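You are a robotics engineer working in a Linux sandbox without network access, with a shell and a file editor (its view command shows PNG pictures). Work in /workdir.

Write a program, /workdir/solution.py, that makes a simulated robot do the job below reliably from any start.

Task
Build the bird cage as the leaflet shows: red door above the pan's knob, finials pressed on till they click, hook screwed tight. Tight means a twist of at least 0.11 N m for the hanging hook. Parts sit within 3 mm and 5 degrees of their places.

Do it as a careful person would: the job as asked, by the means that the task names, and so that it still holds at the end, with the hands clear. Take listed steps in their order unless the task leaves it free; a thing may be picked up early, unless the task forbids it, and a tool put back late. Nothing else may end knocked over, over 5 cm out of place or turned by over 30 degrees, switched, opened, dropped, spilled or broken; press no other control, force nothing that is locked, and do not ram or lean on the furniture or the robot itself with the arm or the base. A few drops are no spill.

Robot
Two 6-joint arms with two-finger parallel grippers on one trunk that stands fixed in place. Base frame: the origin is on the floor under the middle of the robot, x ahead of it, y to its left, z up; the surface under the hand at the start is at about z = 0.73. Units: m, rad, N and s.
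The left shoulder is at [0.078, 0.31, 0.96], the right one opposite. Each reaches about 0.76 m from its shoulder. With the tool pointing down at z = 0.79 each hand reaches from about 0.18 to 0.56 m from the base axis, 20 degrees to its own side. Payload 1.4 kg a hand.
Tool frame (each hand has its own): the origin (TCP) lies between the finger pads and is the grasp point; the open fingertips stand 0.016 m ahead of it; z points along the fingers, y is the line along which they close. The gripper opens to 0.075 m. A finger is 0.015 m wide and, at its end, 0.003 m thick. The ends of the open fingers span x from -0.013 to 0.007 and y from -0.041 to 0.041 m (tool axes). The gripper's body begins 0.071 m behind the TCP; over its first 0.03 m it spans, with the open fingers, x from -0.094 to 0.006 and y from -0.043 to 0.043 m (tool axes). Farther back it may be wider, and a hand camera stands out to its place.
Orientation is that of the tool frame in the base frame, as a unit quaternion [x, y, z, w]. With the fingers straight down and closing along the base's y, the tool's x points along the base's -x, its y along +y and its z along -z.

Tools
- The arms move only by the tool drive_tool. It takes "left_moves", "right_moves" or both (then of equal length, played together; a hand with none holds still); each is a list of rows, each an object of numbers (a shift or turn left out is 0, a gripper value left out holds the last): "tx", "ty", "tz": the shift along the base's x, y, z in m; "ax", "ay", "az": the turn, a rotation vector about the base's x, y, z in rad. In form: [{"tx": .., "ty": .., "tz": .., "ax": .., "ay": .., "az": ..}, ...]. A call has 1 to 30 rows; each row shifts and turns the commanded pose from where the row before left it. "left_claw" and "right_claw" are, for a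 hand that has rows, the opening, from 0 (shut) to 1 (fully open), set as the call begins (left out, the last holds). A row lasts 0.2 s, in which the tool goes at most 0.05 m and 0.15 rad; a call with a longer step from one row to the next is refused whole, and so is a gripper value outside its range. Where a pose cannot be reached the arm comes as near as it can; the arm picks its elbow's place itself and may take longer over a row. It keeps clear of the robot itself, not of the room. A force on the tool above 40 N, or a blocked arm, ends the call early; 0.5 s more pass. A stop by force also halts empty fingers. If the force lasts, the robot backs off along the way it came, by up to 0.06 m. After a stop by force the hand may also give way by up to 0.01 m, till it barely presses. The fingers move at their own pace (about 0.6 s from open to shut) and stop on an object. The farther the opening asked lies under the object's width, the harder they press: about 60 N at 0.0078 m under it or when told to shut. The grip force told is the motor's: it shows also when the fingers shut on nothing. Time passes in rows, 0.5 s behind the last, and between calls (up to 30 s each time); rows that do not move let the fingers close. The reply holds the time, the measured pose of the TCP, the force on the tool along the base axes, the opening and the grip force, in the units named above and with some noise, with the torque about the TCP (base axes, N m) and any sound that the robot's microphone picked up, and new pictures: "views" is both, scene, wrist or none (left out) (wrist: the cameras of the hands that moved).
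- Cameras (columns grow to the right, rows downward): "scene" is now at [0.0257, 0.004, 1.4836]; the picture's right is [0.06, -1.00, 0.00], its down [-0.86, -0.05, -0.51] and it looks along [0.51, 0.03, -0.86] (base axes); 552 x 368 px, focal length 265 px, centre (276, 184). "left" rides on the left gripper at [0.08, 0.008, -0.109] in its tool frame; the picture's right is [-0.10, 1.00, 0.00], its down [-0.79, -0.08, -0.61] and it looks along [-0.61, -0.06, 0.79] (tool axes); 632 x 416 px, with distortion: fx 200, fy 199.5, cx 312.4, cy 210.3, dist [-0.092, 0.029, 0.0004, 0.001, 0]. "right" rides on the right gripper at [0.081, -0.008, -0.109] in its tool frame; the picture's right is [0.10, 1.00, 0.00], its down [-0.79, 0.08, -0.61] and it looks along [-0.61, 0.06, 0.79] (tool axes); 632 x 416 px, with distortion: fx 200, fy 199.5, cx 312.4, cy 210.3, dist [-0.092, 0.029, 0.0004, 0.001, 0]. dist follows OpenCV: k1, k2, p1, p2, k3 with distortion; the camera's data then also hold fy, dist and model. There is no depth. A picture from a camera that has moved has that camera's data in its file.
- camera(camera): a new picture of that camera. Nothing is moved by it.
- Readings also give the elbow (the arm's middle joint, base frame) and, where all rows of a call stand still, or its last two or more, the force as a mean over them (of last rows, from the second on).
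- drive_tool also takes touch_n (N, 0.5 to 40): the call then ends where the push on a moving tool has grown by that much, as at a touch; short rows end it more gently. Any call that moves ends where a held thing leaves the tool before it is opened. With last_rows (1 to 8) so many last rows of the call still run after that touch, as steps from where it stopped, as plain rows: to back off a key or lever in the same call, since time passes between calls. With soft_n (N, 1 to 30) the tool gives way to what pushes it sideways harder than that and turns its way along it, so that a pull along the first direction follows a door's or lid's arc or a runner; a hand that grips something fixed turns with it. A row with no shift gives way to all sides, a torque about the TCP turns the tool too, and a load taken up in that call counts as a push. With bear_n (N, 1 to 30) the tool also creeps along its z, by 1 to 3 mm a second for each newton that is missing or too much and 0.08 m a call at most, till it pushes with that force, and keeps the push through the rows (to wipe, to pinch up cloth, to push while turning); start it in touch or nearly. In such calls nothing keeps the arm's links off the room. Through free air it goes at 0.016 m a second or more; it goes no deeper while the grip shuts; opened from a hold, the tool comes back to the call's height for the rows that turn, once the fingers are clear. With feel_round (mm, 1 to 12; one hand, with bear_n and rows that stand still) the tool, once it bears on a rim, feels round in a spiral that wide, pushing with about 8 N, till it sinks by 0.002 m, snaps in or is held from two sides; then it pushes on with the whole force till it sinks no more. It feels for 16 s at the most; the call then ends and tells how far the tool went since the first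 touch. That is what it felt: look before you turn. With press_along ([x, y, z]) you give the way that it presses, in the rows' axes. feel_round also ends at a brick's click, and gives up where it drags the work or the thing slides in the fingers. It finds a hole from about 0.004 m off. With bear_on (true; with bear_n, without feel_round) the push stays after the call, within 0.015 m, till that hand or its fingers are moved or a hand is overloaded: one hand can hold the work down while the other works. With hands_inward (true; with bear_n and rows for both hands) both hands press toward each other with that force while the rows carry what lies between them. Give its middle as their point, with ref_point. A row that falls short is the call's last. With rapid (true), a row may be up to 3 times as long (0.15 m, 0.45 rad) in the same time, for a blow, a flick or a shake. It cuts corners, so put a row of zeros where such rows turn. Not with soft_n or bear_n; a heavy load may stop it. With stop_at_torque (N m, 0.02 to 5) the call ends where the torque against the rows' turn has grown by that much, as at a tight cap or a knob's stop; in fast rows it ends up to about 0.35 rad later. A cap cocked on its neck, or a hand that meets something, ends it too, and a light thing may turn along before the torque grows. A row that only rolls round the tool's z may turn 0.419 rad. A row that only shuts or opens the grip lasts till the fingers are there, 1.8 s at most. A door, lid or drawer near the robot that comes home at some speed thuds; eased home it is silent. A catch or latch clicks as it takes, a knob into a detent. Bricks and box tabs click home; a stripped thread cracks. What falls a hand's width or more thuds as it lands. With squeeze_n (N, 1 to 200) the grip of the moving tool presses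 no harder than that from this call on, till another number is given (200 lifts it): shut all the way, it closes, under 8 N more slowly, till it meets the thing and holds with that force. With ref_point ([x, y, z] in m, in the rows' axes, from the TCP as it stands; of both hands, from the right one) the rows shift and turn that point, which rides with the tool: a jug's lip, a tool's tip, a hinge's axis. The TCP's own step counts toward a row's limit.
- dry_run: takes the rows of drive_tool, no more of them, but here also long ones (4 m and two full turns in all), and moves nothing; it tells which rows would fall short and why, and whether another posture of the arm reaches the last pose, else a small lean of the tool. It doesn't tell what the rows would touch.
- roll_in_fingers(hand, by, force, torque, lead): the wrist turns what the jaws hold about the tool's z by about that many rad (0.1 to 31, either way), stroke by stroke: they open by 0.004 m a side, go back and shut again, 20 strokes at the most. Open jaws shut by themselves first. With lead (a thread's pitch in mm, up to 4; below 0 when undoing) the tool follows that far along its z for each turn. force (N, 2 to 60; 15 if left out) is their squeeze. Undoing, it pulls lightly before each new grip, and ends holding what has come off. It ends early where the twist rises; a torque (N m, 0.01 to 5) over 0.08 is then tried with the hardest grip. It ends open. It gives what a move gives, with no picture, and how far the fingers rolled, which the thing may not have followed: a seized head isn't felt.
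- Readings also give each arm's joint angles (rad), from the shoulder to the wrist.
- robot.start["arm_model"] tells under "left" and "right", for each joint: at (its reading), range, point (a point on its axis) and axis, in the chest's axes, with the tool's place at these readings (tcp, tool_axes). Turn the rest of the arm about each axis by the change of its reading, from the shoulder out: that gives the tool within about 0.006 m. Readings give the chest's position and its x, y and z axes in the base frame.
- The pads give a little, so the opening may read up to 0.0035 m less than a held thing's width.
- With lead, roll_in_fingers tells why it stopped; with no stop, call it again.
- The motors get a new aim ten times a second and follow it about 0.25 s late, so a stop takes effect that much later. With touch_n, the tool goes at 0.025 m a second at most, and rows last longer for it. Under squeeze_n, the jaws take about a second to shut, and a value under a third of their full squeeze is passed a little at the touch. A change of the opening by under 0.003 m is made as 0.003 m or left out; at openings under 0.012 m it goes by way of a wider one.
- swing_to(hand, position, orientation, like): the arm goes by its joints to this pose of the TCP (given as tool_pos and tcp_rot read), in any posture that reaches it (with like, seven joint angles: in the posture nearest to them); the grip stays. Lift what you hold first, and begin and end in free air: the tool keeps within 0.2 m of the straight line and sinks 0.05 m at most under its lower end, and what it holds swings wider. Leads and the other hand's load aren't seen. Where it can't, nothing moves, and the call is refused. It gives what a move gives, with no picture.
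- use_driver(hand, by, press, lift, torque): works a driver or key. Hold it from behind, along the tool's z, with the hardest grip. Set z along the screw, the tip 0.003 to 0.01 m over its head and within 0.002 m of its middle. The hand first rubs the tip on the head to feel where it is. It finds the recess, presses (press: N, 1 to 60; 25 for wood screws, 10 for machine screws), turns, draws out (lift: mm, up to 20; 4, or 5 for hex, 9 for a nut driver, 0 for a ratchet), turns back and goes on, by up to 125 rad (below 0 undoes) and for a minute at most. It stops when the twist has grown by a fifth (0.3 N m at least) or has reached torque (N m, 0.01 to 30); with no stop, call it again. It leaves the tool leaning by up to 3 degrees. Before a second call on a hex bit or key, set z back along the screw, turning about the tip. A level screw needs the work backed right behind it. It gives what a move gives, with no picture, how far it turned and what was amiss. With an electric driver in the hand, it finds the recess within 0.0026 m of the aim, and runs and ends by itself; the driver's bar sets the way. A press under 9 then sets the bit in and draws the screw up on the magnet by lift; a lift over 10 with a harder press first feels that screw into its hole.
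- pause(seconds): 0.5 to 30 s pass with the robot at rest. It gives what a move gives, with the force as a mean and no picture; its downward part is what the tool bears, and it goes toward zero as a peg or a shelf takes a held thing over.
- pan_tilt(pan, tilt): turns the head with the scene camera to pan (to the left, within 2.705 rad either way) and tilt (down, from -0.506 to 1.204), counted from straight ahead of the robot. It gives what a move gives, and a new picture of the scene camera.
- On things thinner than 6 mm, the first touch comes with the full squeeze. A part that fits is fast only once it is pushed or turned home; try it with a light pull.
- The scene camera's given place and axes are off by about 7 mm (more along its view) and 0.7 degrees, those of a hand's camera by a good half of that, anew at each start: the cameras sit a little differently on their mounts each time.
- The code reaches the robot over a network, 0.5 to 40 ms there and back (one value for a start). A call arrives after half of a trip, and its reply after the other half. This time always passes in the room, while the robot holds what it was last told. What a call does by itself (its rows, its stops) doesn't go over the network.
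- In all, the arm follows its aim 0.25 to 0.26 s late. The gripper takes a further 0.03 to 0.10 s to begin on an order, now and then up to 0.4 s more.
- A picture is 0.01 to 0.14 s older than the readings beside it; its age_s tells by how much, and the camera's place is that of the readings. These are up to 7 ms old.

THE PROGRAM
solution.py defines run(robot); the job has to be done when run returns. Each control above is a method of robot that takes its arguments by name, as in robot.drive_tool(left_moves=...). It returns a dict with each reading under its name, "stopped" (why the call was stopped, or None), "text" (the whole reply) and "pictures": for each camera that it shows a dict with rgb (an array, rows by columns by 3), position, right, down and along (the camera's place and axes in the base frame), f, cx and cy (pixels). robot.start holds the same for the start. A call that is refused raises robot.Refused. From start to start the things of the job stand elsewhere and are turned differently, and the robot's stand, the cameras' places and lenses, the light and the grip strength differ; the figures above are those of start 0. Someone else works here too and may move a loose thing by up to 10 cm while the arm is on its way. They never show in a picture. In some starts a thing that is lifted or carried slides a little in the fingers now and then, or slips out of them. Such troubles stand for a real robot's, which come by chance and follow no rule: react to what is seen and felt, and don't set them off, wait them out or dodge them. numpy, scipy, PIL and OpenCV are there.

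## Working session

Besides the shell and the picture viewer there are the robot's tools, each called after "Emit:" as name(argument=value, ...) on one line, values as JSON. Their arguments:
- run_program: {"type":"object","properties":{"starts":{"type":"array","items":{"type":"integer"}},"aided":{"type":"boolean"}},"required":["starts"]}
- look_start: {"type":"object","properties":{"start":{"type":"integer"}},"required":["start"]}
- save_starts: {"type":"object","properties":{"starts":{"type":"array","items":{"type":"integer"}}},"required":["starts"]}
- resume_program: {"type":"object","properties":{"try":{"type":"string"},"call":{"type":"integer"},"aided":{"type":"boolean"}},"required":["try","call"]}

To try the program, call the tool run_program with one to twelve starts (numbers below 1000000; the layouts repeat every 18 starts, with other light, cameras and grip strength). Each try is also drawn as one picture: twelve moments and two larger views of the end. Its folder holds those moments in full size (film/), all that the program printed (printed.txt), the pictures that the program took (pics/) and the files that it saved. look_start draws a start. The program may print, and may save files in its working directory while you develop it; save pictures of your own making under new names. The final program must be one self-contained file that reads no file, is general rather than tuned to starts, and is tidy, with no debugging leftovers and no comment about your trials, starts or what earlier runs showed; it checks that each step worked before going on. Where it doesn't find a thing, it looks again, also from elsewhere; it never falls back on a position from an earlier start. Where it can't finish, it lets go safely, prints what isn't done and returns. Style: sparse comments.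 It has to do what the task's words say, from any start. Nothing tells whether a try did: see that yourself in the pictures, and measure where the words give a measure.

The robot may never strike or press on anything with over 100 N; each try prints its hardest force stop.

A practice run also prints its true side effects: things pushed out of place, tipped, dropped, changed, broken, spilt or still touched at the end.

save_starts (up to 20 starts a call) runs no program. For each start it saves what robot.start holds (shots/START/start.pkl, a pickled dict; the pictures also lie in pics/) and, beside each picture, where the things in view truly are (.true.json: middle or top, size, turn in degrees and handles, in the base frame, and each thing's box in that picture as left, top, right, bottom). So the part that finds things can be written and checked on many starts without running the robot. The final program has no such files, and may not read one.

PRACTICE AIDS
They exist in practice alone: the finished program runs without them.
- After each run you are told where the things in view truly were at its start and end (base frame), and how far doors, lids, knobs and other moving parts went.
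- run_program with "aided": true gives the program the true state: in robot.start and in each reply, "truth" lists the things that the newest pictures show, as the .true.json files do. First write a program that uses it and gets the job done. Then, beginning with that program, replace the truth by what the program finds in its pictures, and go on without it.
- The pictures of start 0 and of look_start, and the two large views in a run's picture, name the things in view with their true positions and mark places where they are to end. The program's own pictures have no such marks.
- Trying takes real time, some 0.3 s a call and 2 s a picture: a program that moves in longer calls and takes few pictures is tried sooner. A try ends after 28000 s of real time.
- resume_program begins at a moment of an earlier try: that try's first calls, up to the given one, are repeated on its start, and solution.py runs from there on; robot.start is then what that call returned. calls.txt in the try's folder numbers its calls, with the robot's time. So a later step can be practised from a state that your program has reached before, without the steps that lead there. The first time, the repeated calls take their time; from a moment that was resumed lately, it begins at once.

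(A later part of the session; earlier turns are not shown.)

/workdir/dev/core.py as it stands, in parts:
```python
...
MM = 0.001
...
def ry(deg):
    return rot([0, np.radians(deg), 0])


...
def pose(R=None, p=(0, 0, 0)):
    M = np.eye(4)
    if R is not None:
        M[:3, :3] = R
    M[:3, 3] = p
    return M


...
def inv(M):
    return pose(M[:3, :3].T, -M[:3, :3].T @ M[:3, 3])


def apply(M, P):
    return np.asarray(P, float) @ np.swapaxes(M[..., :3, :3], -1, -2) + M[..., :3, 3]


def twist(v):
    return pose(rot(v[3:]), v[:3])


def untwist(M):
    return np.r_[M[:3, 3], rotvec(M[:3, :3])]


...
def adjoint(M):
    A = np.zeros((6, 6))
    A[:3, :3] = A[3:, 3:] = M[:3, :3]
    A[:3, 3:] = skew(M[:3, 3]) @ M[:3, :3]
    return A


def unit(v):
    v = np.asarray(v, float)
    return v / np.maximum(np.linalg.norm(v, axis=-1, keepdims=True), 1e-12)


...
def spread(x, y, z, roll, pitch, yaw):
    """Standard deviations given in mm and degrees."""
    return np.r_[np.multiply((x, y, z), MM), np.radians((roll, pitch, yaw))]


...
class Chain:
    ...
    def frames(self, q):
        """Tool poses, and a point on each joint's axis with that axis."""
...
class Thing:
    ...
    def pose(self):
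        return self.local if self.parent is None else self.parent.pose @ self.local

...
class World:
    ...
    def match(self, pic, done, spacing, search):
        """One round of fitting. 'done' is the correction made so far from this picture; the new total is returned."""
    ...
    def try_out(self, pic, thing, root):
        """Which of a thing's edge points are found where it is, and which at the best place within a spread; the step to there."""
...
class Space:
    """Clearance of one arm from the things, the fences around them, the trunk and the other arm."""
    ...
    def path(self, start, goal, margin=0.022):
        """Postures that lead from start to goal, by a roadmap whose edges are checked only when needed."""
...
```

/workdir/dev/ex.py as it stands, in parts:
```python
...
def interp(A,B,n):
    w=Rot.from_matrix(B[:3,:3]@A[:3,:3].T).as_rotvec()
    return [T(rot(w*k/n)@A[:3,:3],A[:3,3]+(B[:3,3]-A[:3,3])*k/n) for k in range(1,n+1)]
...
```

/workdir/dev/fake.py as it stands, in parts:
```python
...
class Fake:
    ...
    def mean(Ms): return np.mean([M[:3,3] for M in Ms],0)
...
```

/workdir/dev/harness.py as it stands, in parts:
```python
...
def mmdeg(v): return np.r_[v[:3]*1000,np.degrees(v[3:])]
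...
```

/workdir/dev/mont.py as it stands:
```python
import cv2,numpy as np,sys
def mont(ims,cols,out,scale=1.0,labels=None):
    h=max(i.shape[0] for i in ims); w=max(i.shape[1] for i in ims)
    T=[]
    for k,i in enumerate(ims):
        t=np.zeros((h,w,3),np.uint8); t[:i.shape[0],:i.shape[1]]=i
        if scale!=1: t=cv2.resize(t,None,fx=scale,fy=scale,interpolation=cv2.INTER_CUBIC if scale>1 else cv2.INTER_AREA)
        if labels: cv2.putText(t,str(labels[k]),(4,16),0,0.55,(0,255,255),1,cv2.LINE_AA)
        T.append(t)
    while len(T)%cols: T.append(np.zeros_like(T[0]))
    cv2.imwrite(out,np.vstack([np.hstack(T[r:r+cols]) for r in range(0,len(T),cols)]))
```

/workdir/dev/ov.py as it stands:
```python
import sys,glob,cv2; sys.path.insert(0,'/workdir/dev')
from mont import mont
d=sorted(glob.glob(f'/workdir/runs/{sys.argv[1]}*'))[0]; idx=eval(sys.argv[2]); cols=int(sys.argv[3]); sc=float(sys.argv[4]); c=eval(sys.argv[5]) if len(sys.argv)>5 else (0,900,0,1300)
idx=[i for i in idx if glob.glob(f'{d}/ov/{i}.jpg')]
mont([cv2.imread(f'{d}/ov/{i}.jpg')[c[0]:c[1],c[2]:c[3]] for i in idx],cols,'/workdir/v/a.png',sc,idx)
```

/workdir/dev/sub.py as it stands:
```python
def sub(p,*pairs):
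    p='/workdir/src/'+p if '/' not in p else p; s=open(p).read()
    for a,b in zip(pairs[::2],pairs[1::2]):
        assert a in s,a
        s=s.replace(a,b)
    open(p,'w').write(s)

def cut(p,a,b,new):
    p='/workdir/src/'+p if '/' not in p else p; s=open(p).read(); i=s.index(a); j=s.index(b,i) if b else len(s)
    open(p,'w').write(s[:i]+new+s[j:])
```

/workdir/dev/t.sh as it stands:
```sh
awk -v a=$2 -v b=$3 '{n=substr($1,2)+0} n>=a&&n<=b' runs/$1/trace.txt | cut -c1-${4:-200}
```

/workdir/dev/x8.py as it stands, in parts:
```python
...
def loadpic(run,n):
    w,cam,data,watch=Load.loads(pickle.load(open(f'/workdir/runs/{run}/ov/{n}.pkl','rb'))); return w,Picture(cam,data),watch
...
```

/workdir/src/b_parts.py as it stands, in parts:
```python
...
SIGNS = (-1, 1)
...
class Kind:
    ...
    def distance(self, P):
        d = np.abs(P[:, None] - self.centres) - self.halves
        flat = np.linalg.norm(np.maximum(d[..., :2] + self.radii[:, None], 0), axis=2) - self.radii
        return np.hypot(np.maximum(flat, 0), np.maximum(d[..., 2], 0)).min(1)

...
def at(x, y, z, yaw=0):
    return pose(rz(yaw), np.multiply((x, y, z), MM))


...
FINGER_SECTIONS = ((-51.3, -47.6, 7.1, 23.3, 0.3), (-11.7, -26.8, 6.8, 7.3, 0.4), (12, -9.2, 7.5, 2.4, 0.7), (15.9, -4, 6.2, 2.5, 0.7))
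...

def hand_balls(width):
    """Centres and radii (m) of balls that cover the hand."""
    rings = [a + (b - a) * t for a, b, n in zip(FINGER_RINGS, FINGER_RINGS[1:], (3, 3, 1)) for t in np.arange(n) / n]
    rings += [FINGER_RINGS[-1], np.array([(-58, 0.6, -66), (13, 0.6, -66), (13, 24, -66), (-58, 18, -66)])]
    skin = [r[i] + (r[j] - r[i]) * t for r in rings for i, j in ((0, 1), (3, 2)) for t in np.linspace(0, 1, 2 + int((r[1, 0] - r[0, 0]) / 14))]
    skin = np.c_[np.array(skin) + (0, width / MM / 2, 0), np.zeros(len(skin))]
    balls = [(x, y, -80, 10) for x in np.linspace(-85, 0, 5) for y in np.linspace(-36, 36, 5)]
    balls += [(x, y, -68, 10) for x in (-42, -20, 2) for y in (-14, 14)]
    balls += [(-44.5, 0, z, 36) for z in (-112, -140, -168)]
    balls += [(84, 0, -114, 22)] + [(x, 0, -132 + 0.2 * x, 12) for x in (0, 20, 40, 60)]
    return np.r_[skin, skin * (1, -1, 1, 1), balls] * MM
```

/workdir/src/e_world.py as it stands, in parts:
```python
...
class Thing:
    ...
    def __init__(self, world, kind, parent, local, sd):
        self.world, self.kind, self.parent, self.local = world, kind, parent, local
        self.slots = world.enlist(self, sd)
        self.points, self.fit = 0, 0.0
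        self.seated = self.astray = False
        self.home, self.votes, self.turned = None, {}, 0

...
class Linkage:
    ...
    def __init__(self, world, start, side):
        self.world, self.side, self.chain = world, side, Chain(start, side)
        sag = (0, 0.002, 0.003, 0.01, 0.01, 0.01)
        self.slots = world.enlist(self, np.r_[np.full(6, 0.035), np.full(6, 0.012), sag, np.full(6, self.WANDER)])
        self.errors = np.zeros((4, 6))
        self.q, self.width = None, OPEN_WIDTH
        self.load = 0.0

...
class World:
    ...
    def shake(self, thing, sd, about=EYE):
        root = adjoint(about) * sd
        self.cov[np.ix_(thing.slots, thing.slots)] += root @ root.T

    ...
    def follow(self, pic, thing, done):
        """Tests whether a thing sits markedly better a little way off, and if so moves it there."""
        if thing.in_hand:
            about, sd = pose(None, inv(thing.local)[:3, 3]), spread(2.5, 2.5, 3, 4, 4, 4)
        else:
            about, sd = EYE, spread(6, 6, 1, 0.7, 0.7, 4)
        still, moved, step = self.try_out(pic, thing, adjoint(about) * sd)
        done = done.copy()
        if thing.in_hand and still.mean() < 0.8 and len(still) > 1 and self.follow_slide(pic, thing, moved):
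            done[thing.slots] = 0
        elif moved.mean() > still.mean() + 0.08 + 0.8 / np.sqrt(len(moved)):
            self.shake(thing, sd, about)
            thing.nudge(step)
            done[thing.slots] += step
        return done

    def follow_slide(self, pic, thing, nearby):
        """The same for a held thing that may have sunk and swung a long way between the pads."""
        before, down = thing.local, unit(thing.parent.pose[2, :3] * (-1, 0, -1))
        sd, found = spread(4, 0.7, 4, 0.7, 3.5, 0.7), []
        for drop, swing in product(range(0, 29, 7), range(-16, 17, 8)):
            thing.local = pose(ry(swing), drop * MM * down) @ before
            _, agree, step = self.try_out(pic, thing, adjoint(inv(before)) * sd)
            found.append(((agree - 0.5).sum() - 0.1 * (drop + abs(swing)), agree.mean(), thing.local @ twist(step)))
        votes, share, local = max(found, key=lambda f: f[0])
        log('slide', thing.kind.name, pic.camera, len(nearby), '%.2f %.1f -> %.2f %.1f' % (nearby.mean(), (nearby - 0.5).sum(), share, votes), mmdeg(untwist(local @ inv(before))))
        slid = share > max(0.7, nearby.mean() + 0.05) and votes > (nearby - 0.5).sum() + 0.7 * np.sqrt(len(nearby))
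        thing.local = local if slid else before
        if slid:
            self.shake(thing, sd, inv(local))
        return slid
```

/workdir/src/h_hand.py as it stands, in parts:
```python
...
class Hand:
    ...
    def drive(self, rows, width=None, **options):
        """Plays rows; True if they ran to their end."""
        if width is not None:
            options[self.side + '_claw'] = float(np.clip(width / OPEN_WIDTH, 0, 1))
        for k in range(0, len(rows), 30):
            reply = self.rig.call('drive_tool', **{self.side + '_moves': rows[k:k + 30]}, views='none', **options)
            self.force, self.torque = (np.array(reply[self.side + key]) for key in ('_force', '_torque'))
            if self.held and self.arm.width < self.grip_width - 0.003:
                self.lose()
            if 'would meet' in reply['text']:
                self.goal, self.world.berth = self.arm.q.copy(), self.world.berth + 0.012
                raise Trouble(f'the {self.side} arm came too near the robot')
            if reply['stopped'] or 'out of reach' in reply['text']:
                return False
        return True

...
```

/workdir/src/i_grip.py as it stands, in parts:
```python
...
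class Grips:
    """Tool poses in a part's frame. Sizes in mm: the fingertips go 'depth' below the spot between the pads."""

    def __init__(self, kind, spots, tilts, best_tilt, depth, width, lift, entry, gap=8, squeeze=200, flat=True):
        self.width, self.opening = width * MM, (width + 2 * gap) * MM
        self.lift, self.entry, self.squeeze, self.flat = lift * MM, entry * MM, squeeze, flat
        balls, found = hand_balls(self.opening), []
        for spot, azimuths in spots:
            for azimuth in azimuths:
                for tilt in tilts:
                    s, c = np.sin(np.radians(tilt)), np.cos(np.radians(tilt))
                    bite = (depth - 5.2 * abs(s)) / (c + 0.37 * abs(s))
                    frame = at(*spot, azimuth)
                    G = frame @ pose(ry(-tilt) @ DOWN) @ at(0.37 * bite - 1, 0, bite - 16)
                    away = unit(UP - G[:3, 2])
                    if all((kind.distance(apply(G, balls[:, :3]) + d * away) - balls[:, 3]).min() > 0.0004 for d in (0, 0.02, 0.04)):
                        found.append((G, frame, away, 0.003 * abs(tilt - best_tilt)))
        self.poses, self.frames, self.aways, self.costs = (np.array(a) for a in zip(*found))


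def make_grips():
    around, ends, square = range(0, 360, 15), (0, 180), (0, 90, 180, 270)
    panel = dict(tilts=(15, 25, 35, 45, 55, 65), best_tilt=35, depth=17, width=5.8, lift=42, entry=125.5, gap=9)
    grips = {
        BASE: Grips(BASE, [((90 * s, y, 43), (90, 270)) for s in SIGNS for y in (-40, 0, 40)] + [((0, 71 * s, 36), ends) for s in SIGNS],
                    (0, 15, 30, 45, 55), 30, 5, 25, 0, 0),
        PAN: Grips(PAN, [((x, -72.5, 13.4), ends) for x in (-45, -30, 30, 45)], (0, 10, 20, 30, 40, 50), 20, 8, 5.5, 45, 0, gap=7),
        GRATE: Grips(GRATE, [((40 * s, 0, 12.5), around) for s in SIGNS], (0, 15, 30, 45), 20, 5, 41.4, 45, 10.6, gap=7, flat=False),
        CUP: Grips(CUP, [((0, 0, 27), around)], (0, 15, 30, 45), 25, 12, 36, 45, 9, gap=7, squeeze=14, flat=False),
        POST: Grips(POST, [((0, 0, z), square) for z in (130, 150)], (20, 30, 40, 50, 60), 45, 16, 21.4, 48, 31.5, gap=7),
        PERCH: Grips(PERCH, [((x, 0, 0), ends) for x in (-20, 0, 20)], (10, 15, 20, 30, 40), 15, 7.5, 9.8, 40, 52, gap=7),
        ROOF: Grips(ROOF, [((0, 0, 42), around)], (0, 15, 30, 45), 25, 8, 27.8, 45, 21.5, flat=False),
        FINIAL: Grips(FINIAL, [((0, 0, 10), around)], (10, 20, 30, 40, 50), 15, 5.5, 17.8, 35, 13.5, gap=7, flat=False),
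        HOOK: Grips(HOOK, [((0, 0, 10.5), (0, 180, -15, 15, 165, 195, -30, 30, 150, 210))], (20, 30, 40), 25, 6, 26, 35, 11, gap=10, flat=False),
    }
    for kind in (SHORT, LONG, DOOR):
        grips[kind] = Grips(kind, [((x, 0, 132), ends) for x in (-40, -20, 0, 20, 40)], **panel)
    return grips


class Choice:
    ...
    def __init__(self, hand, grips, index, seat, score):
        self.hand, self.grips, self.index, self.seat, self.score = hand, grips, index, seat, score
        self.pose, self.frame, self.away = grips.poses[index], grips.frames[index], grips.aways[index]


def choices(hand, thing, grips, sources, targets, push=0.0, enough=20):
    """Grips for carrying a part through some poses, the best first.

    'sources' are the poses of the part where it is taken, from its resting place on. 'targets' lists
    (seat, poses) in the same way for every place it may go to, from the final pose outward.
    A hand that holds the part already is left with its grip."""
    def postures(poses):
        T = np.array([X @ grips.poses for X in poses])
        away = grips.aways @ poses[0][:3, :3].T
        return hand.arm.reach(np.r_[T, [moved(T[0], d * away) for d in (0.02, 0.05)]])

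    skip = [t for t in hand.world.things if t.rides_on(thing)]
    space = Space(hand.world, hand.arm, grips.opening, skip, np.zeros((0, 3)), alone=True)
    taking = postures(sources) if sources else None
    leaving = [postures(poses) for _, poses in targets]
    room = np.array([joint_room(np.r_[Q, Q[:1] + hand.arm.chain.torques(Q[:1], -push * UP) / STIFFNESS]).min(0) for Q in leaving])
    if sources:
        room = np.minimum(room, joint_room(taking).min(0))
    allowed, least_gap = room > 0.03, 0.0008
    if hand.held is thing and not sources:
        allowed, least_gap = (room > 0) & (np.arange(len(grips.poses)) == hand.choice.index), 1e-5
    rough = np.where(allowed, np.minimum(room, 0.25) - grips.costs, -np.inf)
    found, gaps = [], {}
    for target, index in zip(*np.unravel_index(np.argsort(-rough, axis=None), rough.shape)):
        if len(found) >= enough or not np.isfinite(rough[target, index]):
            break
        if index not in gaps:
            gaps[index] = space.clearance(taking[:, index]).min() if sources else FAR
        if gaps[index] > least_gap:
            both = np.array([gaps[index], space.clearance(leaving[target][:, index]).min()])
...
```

View /workdir/v/b.png

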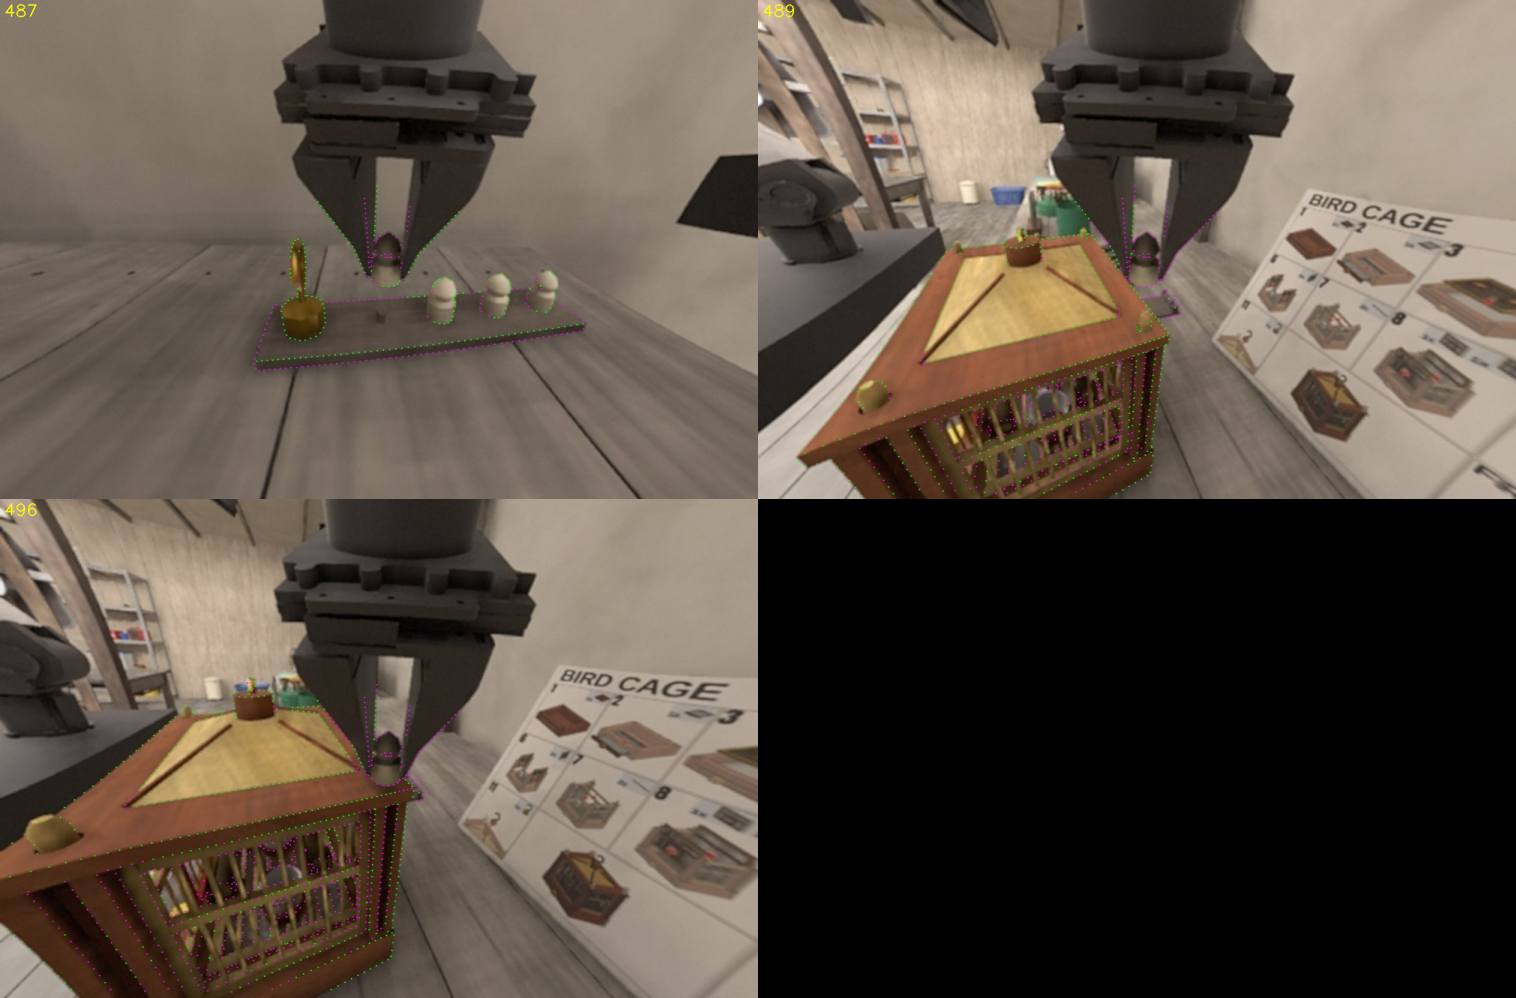

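View /workdir/v/a.png

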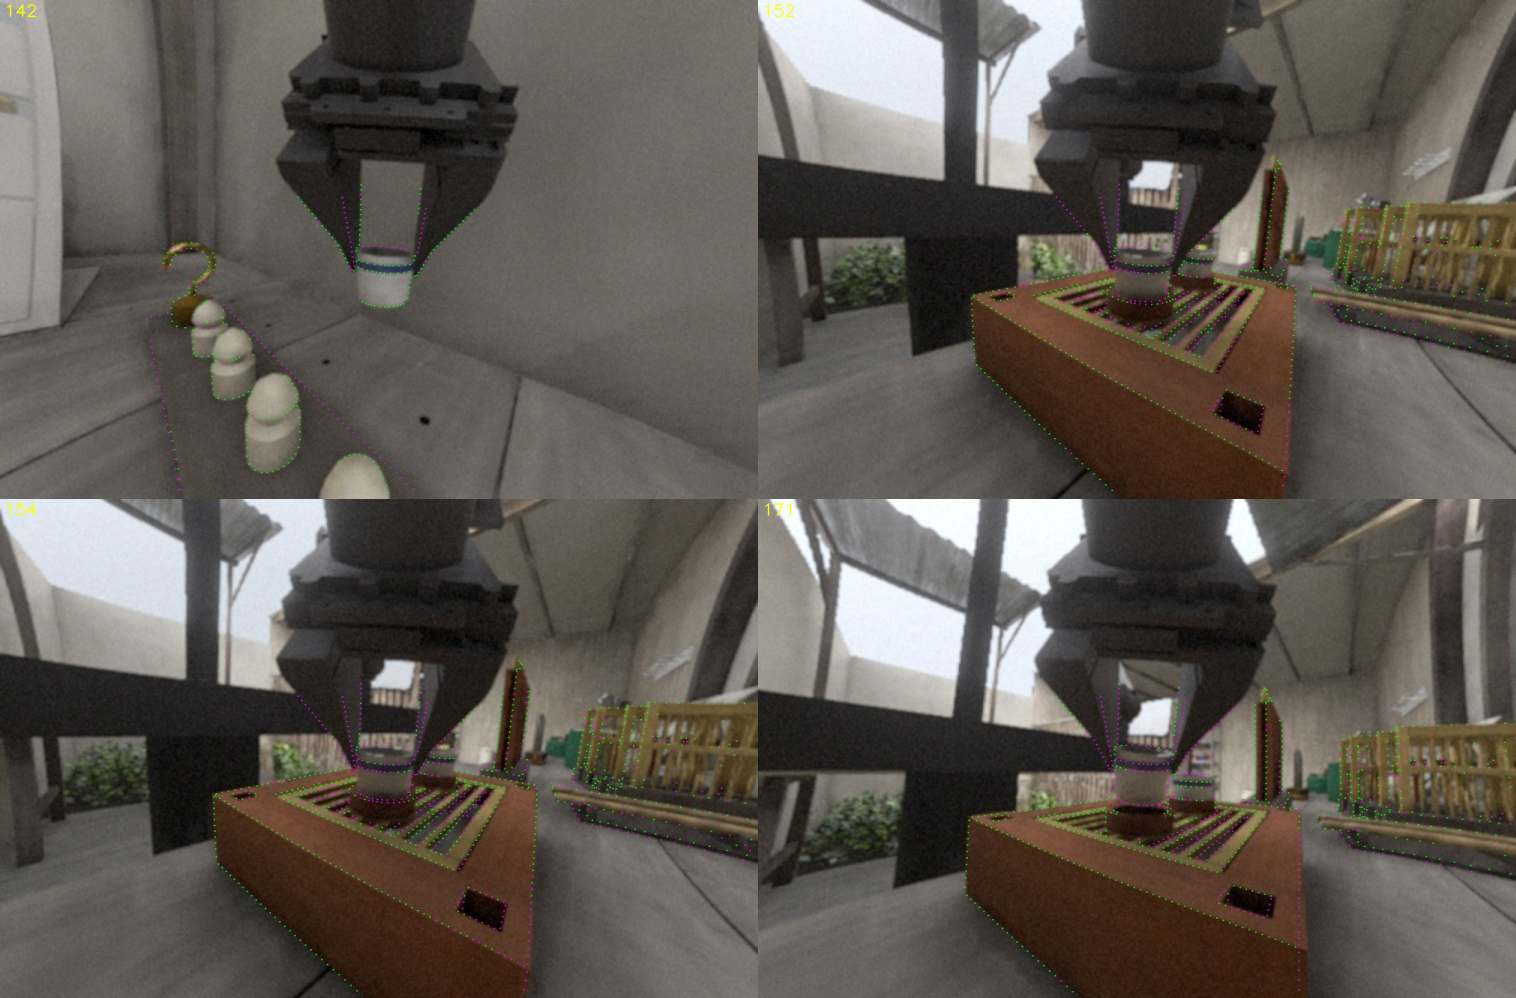

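```bash
cd /workdir && bash dev/t.sh 023_start36 143 182 150 | grep -v drive_tool; grep -h -c " hover \[" runs/023*/trace.txt | tr '\n' ' '; grep -h "fit \| hover \[" runs/023*/trace.txt | awk '/fit /{if(n>1)print k,n; k=$3 " " $4; n=0} /hover/{n++}' | sort | uniq -c
```

```text
[145] see right inn 0.8 0.59 base:0.91/261 [-0.1  0.1  0.  -0.   0.   0. ] cup:0.72/61 [ 0.  -0.1 -0.  -0.   0.  -0.1]
[145] == checkpoint hover real 329
[147] see right inn 1.6 0.23 base:0.92/311 [-0.  -0.1  0.  -0.   0.  -0. ] cup:0.59/61 [-0.   0.1 -0.1  0.2  0.1  0. ]
[147]    hover [ 1. -1.] [ 1.6 -1.2  3.2] [8.9 8.2 0.2] [ 0.9  0.  -1. ]
[148]    dip [-0.3 -1.  -4.2] [ 8.7  8.3 -0.1] [-0.4 -0.6  0.6]
[149]    slid [ 1.9  1.4 -3.5] [8.5 8.3 0.1] [ 2.  -0.2  0.7]
[150]    up [ 2.   0.9 -4.8] [ 0.  -0.6 -0.4] [-0.7 -1.   1.5]
[152] see right inn 1.4 0.17 base:0.88/307 [-0.  0.  0. -0.  0.  0.] cup:0.40/52 [ 0.  -0.1 -0.   0.   0.  -0. ]
[152]    seen [ 1.7  2.2 -3.8] [-0.  -0.3 -0.2] [-0.2 -0.1  3.1]
[154] see right inn 0.3 0.03 base:0.88/302 [-0.  0. -0. -0.  0.  0.] cup:0.35/52 [ 0.  -0.  -0.   0.1  0.1 -0. ]
[154] down [-1.9 -1.6  5.1 -0.4  0.2 -0.4]
[156] see right inn 0.1 0.02 base:0.89/301 [-0.  0.  0. -0.  0.  0.] cup:0.40/52 [-0.  -0.1 -0.   0.   0.  -0. ]
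[156] down [-2.  -1.8  5.1 -0.3  0.2 -0.4]
[159] see right inn 0.9 0.19 base:0.90/280 [-0.2 -0.1 -0.  -0.   0.  -0. ] cup:0.51/66 [-0.1 -0.   0.1 -0.1 -0.   0. ]
[159]    hover [1. 1.] [ 0.  -0.3  2.7] [-8.   7.9 -0.3] [ 0.8  0.3 -0.2]
[160]    dip [-1.9 -1.2 -2.6] [-8.4  8.9  0.1] [1.  1.3 0.2]
[161]    slid [ 0.8 -0.  -3.1] [-8.5  8.8  0. ] [2.1 1.8 0.3]
[162]    up [ 3.7 -0.2 -3.6] [-0.2 -0.5 -0.2] [ 0.3 -0.3  1.4]
[164] see right inn 2.3 0.34 base:0.89/295 [-0.1 -0.   0.  -0.   0.   0. ] cup:0.42/51 [-0.  0.  0.  0.  0. -0.]
[164]    seen [ 1.4  0.6 -3.5] [-0.2 -0.4 -0.4] [ 0.3 -0.3  1.1]
[166] see right inn 0.4 0.06 base:0.90/294 [-0.  0. -0. -0.  0.  0.] cup:0.31/53 [-0.   0.   0.1  0.1  0.  -0. ]
[166] down [-0.1 -1.5  5.  -0.   0.4 -0.1]
[168] see right inn 0.1 0.00 base:0.89/294 [-0.  0. -0. -0.  0.  0.] cup:0.30/52 [-0.   0.   0.   0.1  0.  -0. ]
[168] down [-0.1 -1.4  5.1  0.   0.3 -0.1]
[171] see right inn 2.2 0.30 base:0.83/274 [-0.1  0.2 -0.   0.  -0.   0. ] cup:0.32/67 [ 0.  -0.   0.   0.1  0.  -0. ]
[171]    hover [-1.  1.] [-3.1 -3.8  5.3] [-8.4 -8.1  0.5] [-2.4 -0.2 -0.8]
[172]    dip [-2.3 -0.9 -4.2] [-8.4 -8.3  0.3] [-0.5 -0.7  0.2]
[173]    slid [-0.2  0.7 -5.1] [-8.2 -8.3  0.5] [-1.1 -0.1 -0.9]
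[174]    up [-2.  -0.6 -8.5] [-0.1 -1.1  0.1] [1.1 0.3 2.1]
[176] see right inn 1.8 0.24 base:0.91/293 [-0.  0.  0. -0. -0.  0.] cup:0.26/52 [-0.1  0.1  0.   0.1  0.  -0. ]
[176]    seen [-1.2  0.3 -8.3] [-0.1 -0.8 -0.3] [ 0.3 -0.2  0.6]
[178] see right inn 0.4 0.06 base:0.90/292 [-0.  0.  0. -0.  0.  0.] cup:0.28/53 [-0.   0.   0.   0.1  0.  -0. ]
[178] down [-0.  -1.   0.5 -0.4  0.2 -0.1]
[182] see right inn 2.4 0.28 base:0.89/260 [-0.  -0.1 -0.  -0.   0.  -0. ] cup:0.59/36 [-0.1  0.1 -0.3 -0.1 -0.   0. ]
[182] seated cup [ 0.3 -0.7  0.7 -0.4  0.3 -0.2] [0.7 0.9 0.5 0.7 0.7 1. ]
[182] expect cup 36 0.59
[182] == checkpoint step 7 done real 381
[182] fit post left 0.24 tilt 50 [  0.   0. 130.] -90.00000000000001
23 16 0 7 17 19 20 19 15 17 15 17       1 cup right 2
      2 cup right 3
      1 door panel 2
      1 finial right 4
      5 grate right 2
      1 plain panel 6
      1 post left 3
      1 post right 3
      1 short panel 12
      1 short panel 2
      1 short panel 5
```

```bash
cd /workdir && cat > /tmp/p.py <<'E'
import sys; sys.path.insert(0,'/workdir/dev')
from x8 import *
import harness
for n in (426,428,430,433):
    w,pic,watch=loadpic('023_start42',n); t=[t for t in w.things if t.in_hand][0]
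    done,o=w.match(pic,np.zeros(len(w.cov)),6,True); before=t.local; down = unit(t.parent.pose[2, :3] * (-1, 0, -1))
    sd, found = spread(4, 0.7, 4, 0.7, 3.5, 0.7), []
    for drop, swing in product(range(0, 29, 7), range(-16, 17, 8)):
        t.local = pose(ry(swing), drop * MM * down) @ before
        _, agree, step = w.try_out(pic, t, adjoint(inv(before)) * sd)
        found.append(((agree - 0.5).sum(), agree.mean(),len(agree),drop,swing,mmdeg(untwist(t.local @ twist(step)@inv(before)))))
    print(n,pic.camera)
    for f in sorted(found,key=lambda f:-f[0])[:5]: print('  %.1f %.2f %d %d %d'%f[:5],f[5])
E
python3 /tmp/p.py;  python3 dev/ov.py 023_start42 "[430,439]" 2 0.6
```

```text
426 left
  18.2 0.78 65 7 8 [ 1.9  0.   4.1 -0.2  6.   0.4]
  17.1 0.78 62 0 0 [-0.7  0.  -0.   0.1 -0.3 -0.1]
  16.4 0.80 54 0 -8 [-1.4  0.  -0.7  0.4 -3.9 -0.4]
  16.1 0.72 74 0 8 [ 0.3  0.2  0.4 -0.1  5.8  0.4]
  14.5 0.78 51 14 16 [ 4.8  0.  10.4 -0.8 14.2  0.8]
428 left
  24.5 0.86 69 7 16 [ 3.6 -0.1  7.3 -0.7 12.1  0.5]
  23.0 0.88 61 7 8 [ 1.3 -0.1  3.8 -0.3  6.8  0.3]
  19.9 0.78 72 0 8 [ 0.9 -0.1  0.8 -0.1  4.4  0.2]
  17.5 0.84 51 14 16 [ 4.3 -0.   9.4 -0.7 14.5  0.7]
  17.1 0.79 59 0 0 [-0.1  0.  -0.6  0.1  1.8 -0.1]
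430 right
  27.3 0.72 125 0 0 [ 0.3 -0.   1.1  0.   1.  -0.1]
  27.0 0.70 138 7 0 [ 1.4  0.   1.5 -0.   0.6 -0.1]
  13.3 0.60 130 7 -8 [ 2.5 -0.   4.2  0.2 -0.2 -0.2]
  12.6 0.59 134 7 8 [ 0.   0.   3.8 -0.3  1.4 -0.2]
  12.5 0.60 125 0 8 [-1.1 -0.1  3.5 -0.1  2.4 -0.1]
433 right
  26.3 0.69 138 0 0 [ 0.1  0.1  0.4 -0.3  1.2  0. ]
  25.1 0.68 136 7 0 [ 0.9  0.2  0.6 -0.4  1.   0.1]
  14.3 0.59 160 14 8 [-1.2  0.1  2.4 -0.4  1.  -0.2]
  7.2 0.55 139 7 -8 [ 3.2 -0.   2.7  0.2 -0.8 -0.2]
  5.6 0.54 147 7 8 [-0.3  0.1  2.5 -0.4  1.2 -0.1]
```

View /workdir/v/a.png

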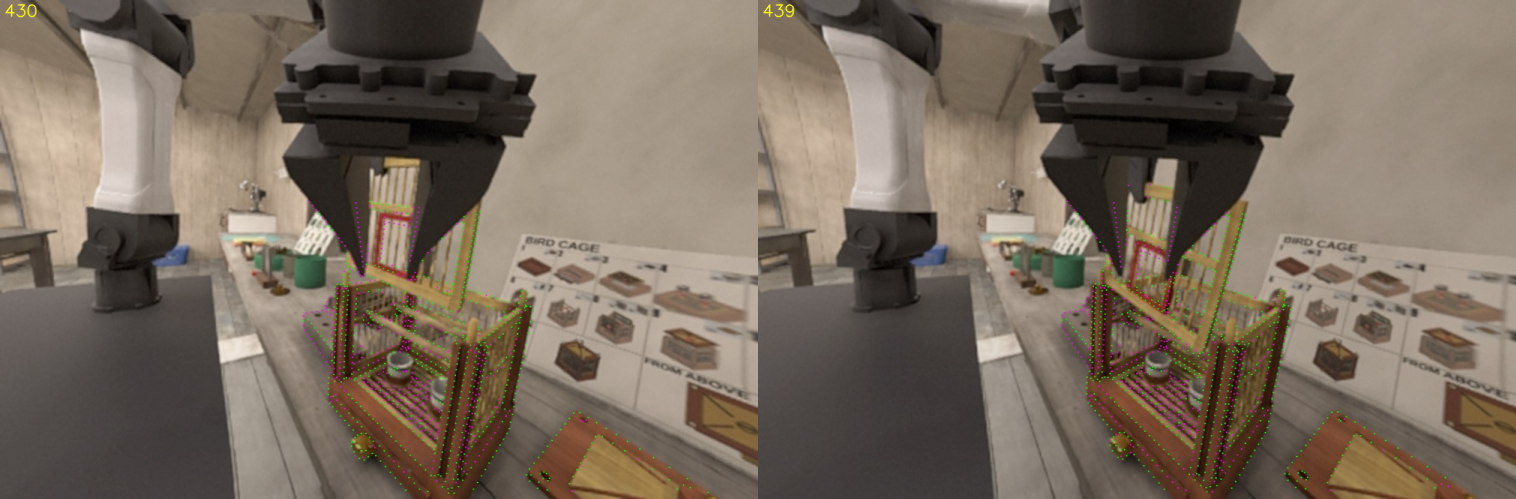

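```bash
cd /workdir && cat > /tmp/e.py <<'E'
import sys; sys.path.insert(0,'/workdir/dev')
from sub import *
cut('e_world.py',"        votes, share, local = max(found",None,'''        votes, share, local = max(found, key=lambda f: f[0])
        change = untwist(local @ inv(before))
        slid = (share > 0.65 and votes > (nearby - 0.5).sum() + 0.7 * np.sqrt(len(nearby))
                and (change[:3] @ down > 0.005 or abs(change[4]) > np.radians(5)))
        if slid: log('slide', thing.kind.name, pic.camera, len(nearby), '%.2f %.1f -> %.2f %.1f' % (nearby.mean(), (nearby - 0.5).sum(), share, votes), mmdeg(change))
        thing.local = local if slid else before
        if slid:
            self.shake(thing, sd, inv(local))
        return slid
''')
sub('e_world.py',"if thing.in_hand and still.mean() < 0.8 and len(still) > 1 and self.follow_slide(pic, thing, moved):","if thing.in_hand and still.mean() < 0.8 and len(still) > 40 and self.follow_slide(pic, thing, moved):")
sub('h_hand.py',"if self.held and self.arm.width < self.grip_width - 0.003:","if self.held and self.arm.width < min(self.grip_width, self.choice.grips.width) - 0.003:")

# grips
sub('i_grip.py',
"""    def __init__(self, kind, spots, tilts, best_tilt, depth, width, lift, entry, gap=8, squeeze=200, flat=True):""",
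"""    def __init__(self, kind, spots, tilts, best_tilt, depths, width, lift, entry, gap=8, squeeze=200, flat=True):""",
"""            for azimuth in azimuths:
                for tilt in tilts:
                    s, c = np.sin(np.radians(tilt)), np.cos(np.radians(tilt))
                    bite = (depth - 5.2 * abs(s)) / (c + 0.37 * abs(s))
                    frame = at(*spot, azimuth)
                    G = frame @ pose(ry(-tilt) @ DOWN) @ at(0.37 * bite - 1, 0, bite - 16)
                    away = unit(UP - G[:3, 2])
                    if all((kind.distance(apply(G, balls[:, :3]) + d * away) - balls[:, 3]).min() > 0.0004 for d in (0, 0.02, 0.04)):
                        found.append((G, frame, away, 0.003 * abs(tilt - best_tilt)))
""",
"""            for azimuth, tilt, depth in product(azimuths, tilts, np.atleast_1d(depths)):
                s, c = np.sin(np.radians(tilt)), np.cos(np.radians(tilt))
                bite = (depth - 5.2 * abs(s)) / (c + 0.37 * abs(s))
                frame = at(*spot, azimuth)
                G = frame @ pose(ry(-tilt) @ DOWN) @ at(0.37 * bite - 1, 0, bite - 16)
                away = unit(UP - G[:3, 2])
                if all((kind.distance(apply(G, balls[:, :3]) + d * away) - balls[:, 3]).min() > 0.0004 for d in (0, 0.02, 0.04)):
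                    found.append((G, frame, away, 0.003 * abs(tilt - best_tilt) + 0.01 * (np.max(depths) - depth)))
""",
"the fingertips go 'depth' below","the fingertips go one of the 'depths' below",
"panel = dict(tilts=(15, 25, 35, 45, 55, 65), best_tilt=35, depth=17, width=5.8, lift=42,","panel = dict(tilts=(15, 25, 35, 45, 55, 65), best_tilt=35, depths=(15, 23), width=5.8, lift=48,",
"for x in (-40, -20, 0, 20, 40)], **panel)","for x in (-50, -35, -18, 0, 18, 35, 50)], **panel)",
"""        self.hand, self.grips, self.index, self.seat, self.score = hand, grips, index, seat, score
        self.pose, self.frame, self.away = grips.poses[index], grips.frames[index], grips.aways[index]
""",
"""        self.hand, self.grips, self.seat, self.score = hand, grips, seat, score
        self.pose, self.frame, self.away = grips.poses[index], grips.frames[index], grips.aways[index]

    def has_slid(self, thing):
        return (np.abs(untwist(thing.local @ self.pose)) > spread(5, 5, 5, 5, 5, 5)).any()

    def as_held(self, thing):
        \"\"\"This grip alone, as the part now sits in it.\"\"\"
        grips, G = copy(self.grips), inv(thing.local) if self.has_slid(thing) else self.pose
        grips.poses, grips.frames, grips.aways, grips.costs = (np.array([a]) for a in (G, self.frame, self.away, 0))
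        return grips
""",
"""    A hand that holds the part already is left with its grip.\"\"\"
""","""    A hand that holds the part already is left with its grip.\"\"\"
    least_room, least_gap = 0.03, 0.0008
    if hand.held is thing and not sources:
        grips, least_room, least_gap = hand.choice.as_held(thing), 0, 1e-5

""",
"""    space = Space(hand.world, hand.arm, grips.opening, skip, np.zeros((0, 3)), alone=True)
    taking""","""    space = Space(hand.world, hand.arm, grips.opening, skip, pad_points(grips.width), alone=True)
    taking""",
"""    allowed, least_gap = room > 0.03, 0.0008
    if hand.held is thing and not sources:
        allowed, least_gap = (room > 0) & (np.arange(len(grips.poses)) == hand.choice.index), 1e-5
    rough = np.where(allowed,""","""    rough = np.where(room > least_room,""",
)
sub('b_parts.py',"""def hand_balls(width):""","""def pad_points(width):
    \"\"\"Points (m) close together on the inner faces of the fingers.\"\"\"
    z, a, b = np.array(FINGER_SECTIONS)[:, :3].T
    spans = [(np.interp(h, z, a), np.interp(h, z, b), h) for h in np.arange(-51, 0, 7)]
    return np.array([(x, s * (width / MM / 2 + 0.6), h) for low, high, h in spans for x in np.linspace(low, high, 7) for s in SIGNS]) * MM


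def hand_balls(width):""")
E
python3 /tmp/e.py; grep -n "\.index\b" src/*.py | grep -v things.index
```

```text
(no output)
```

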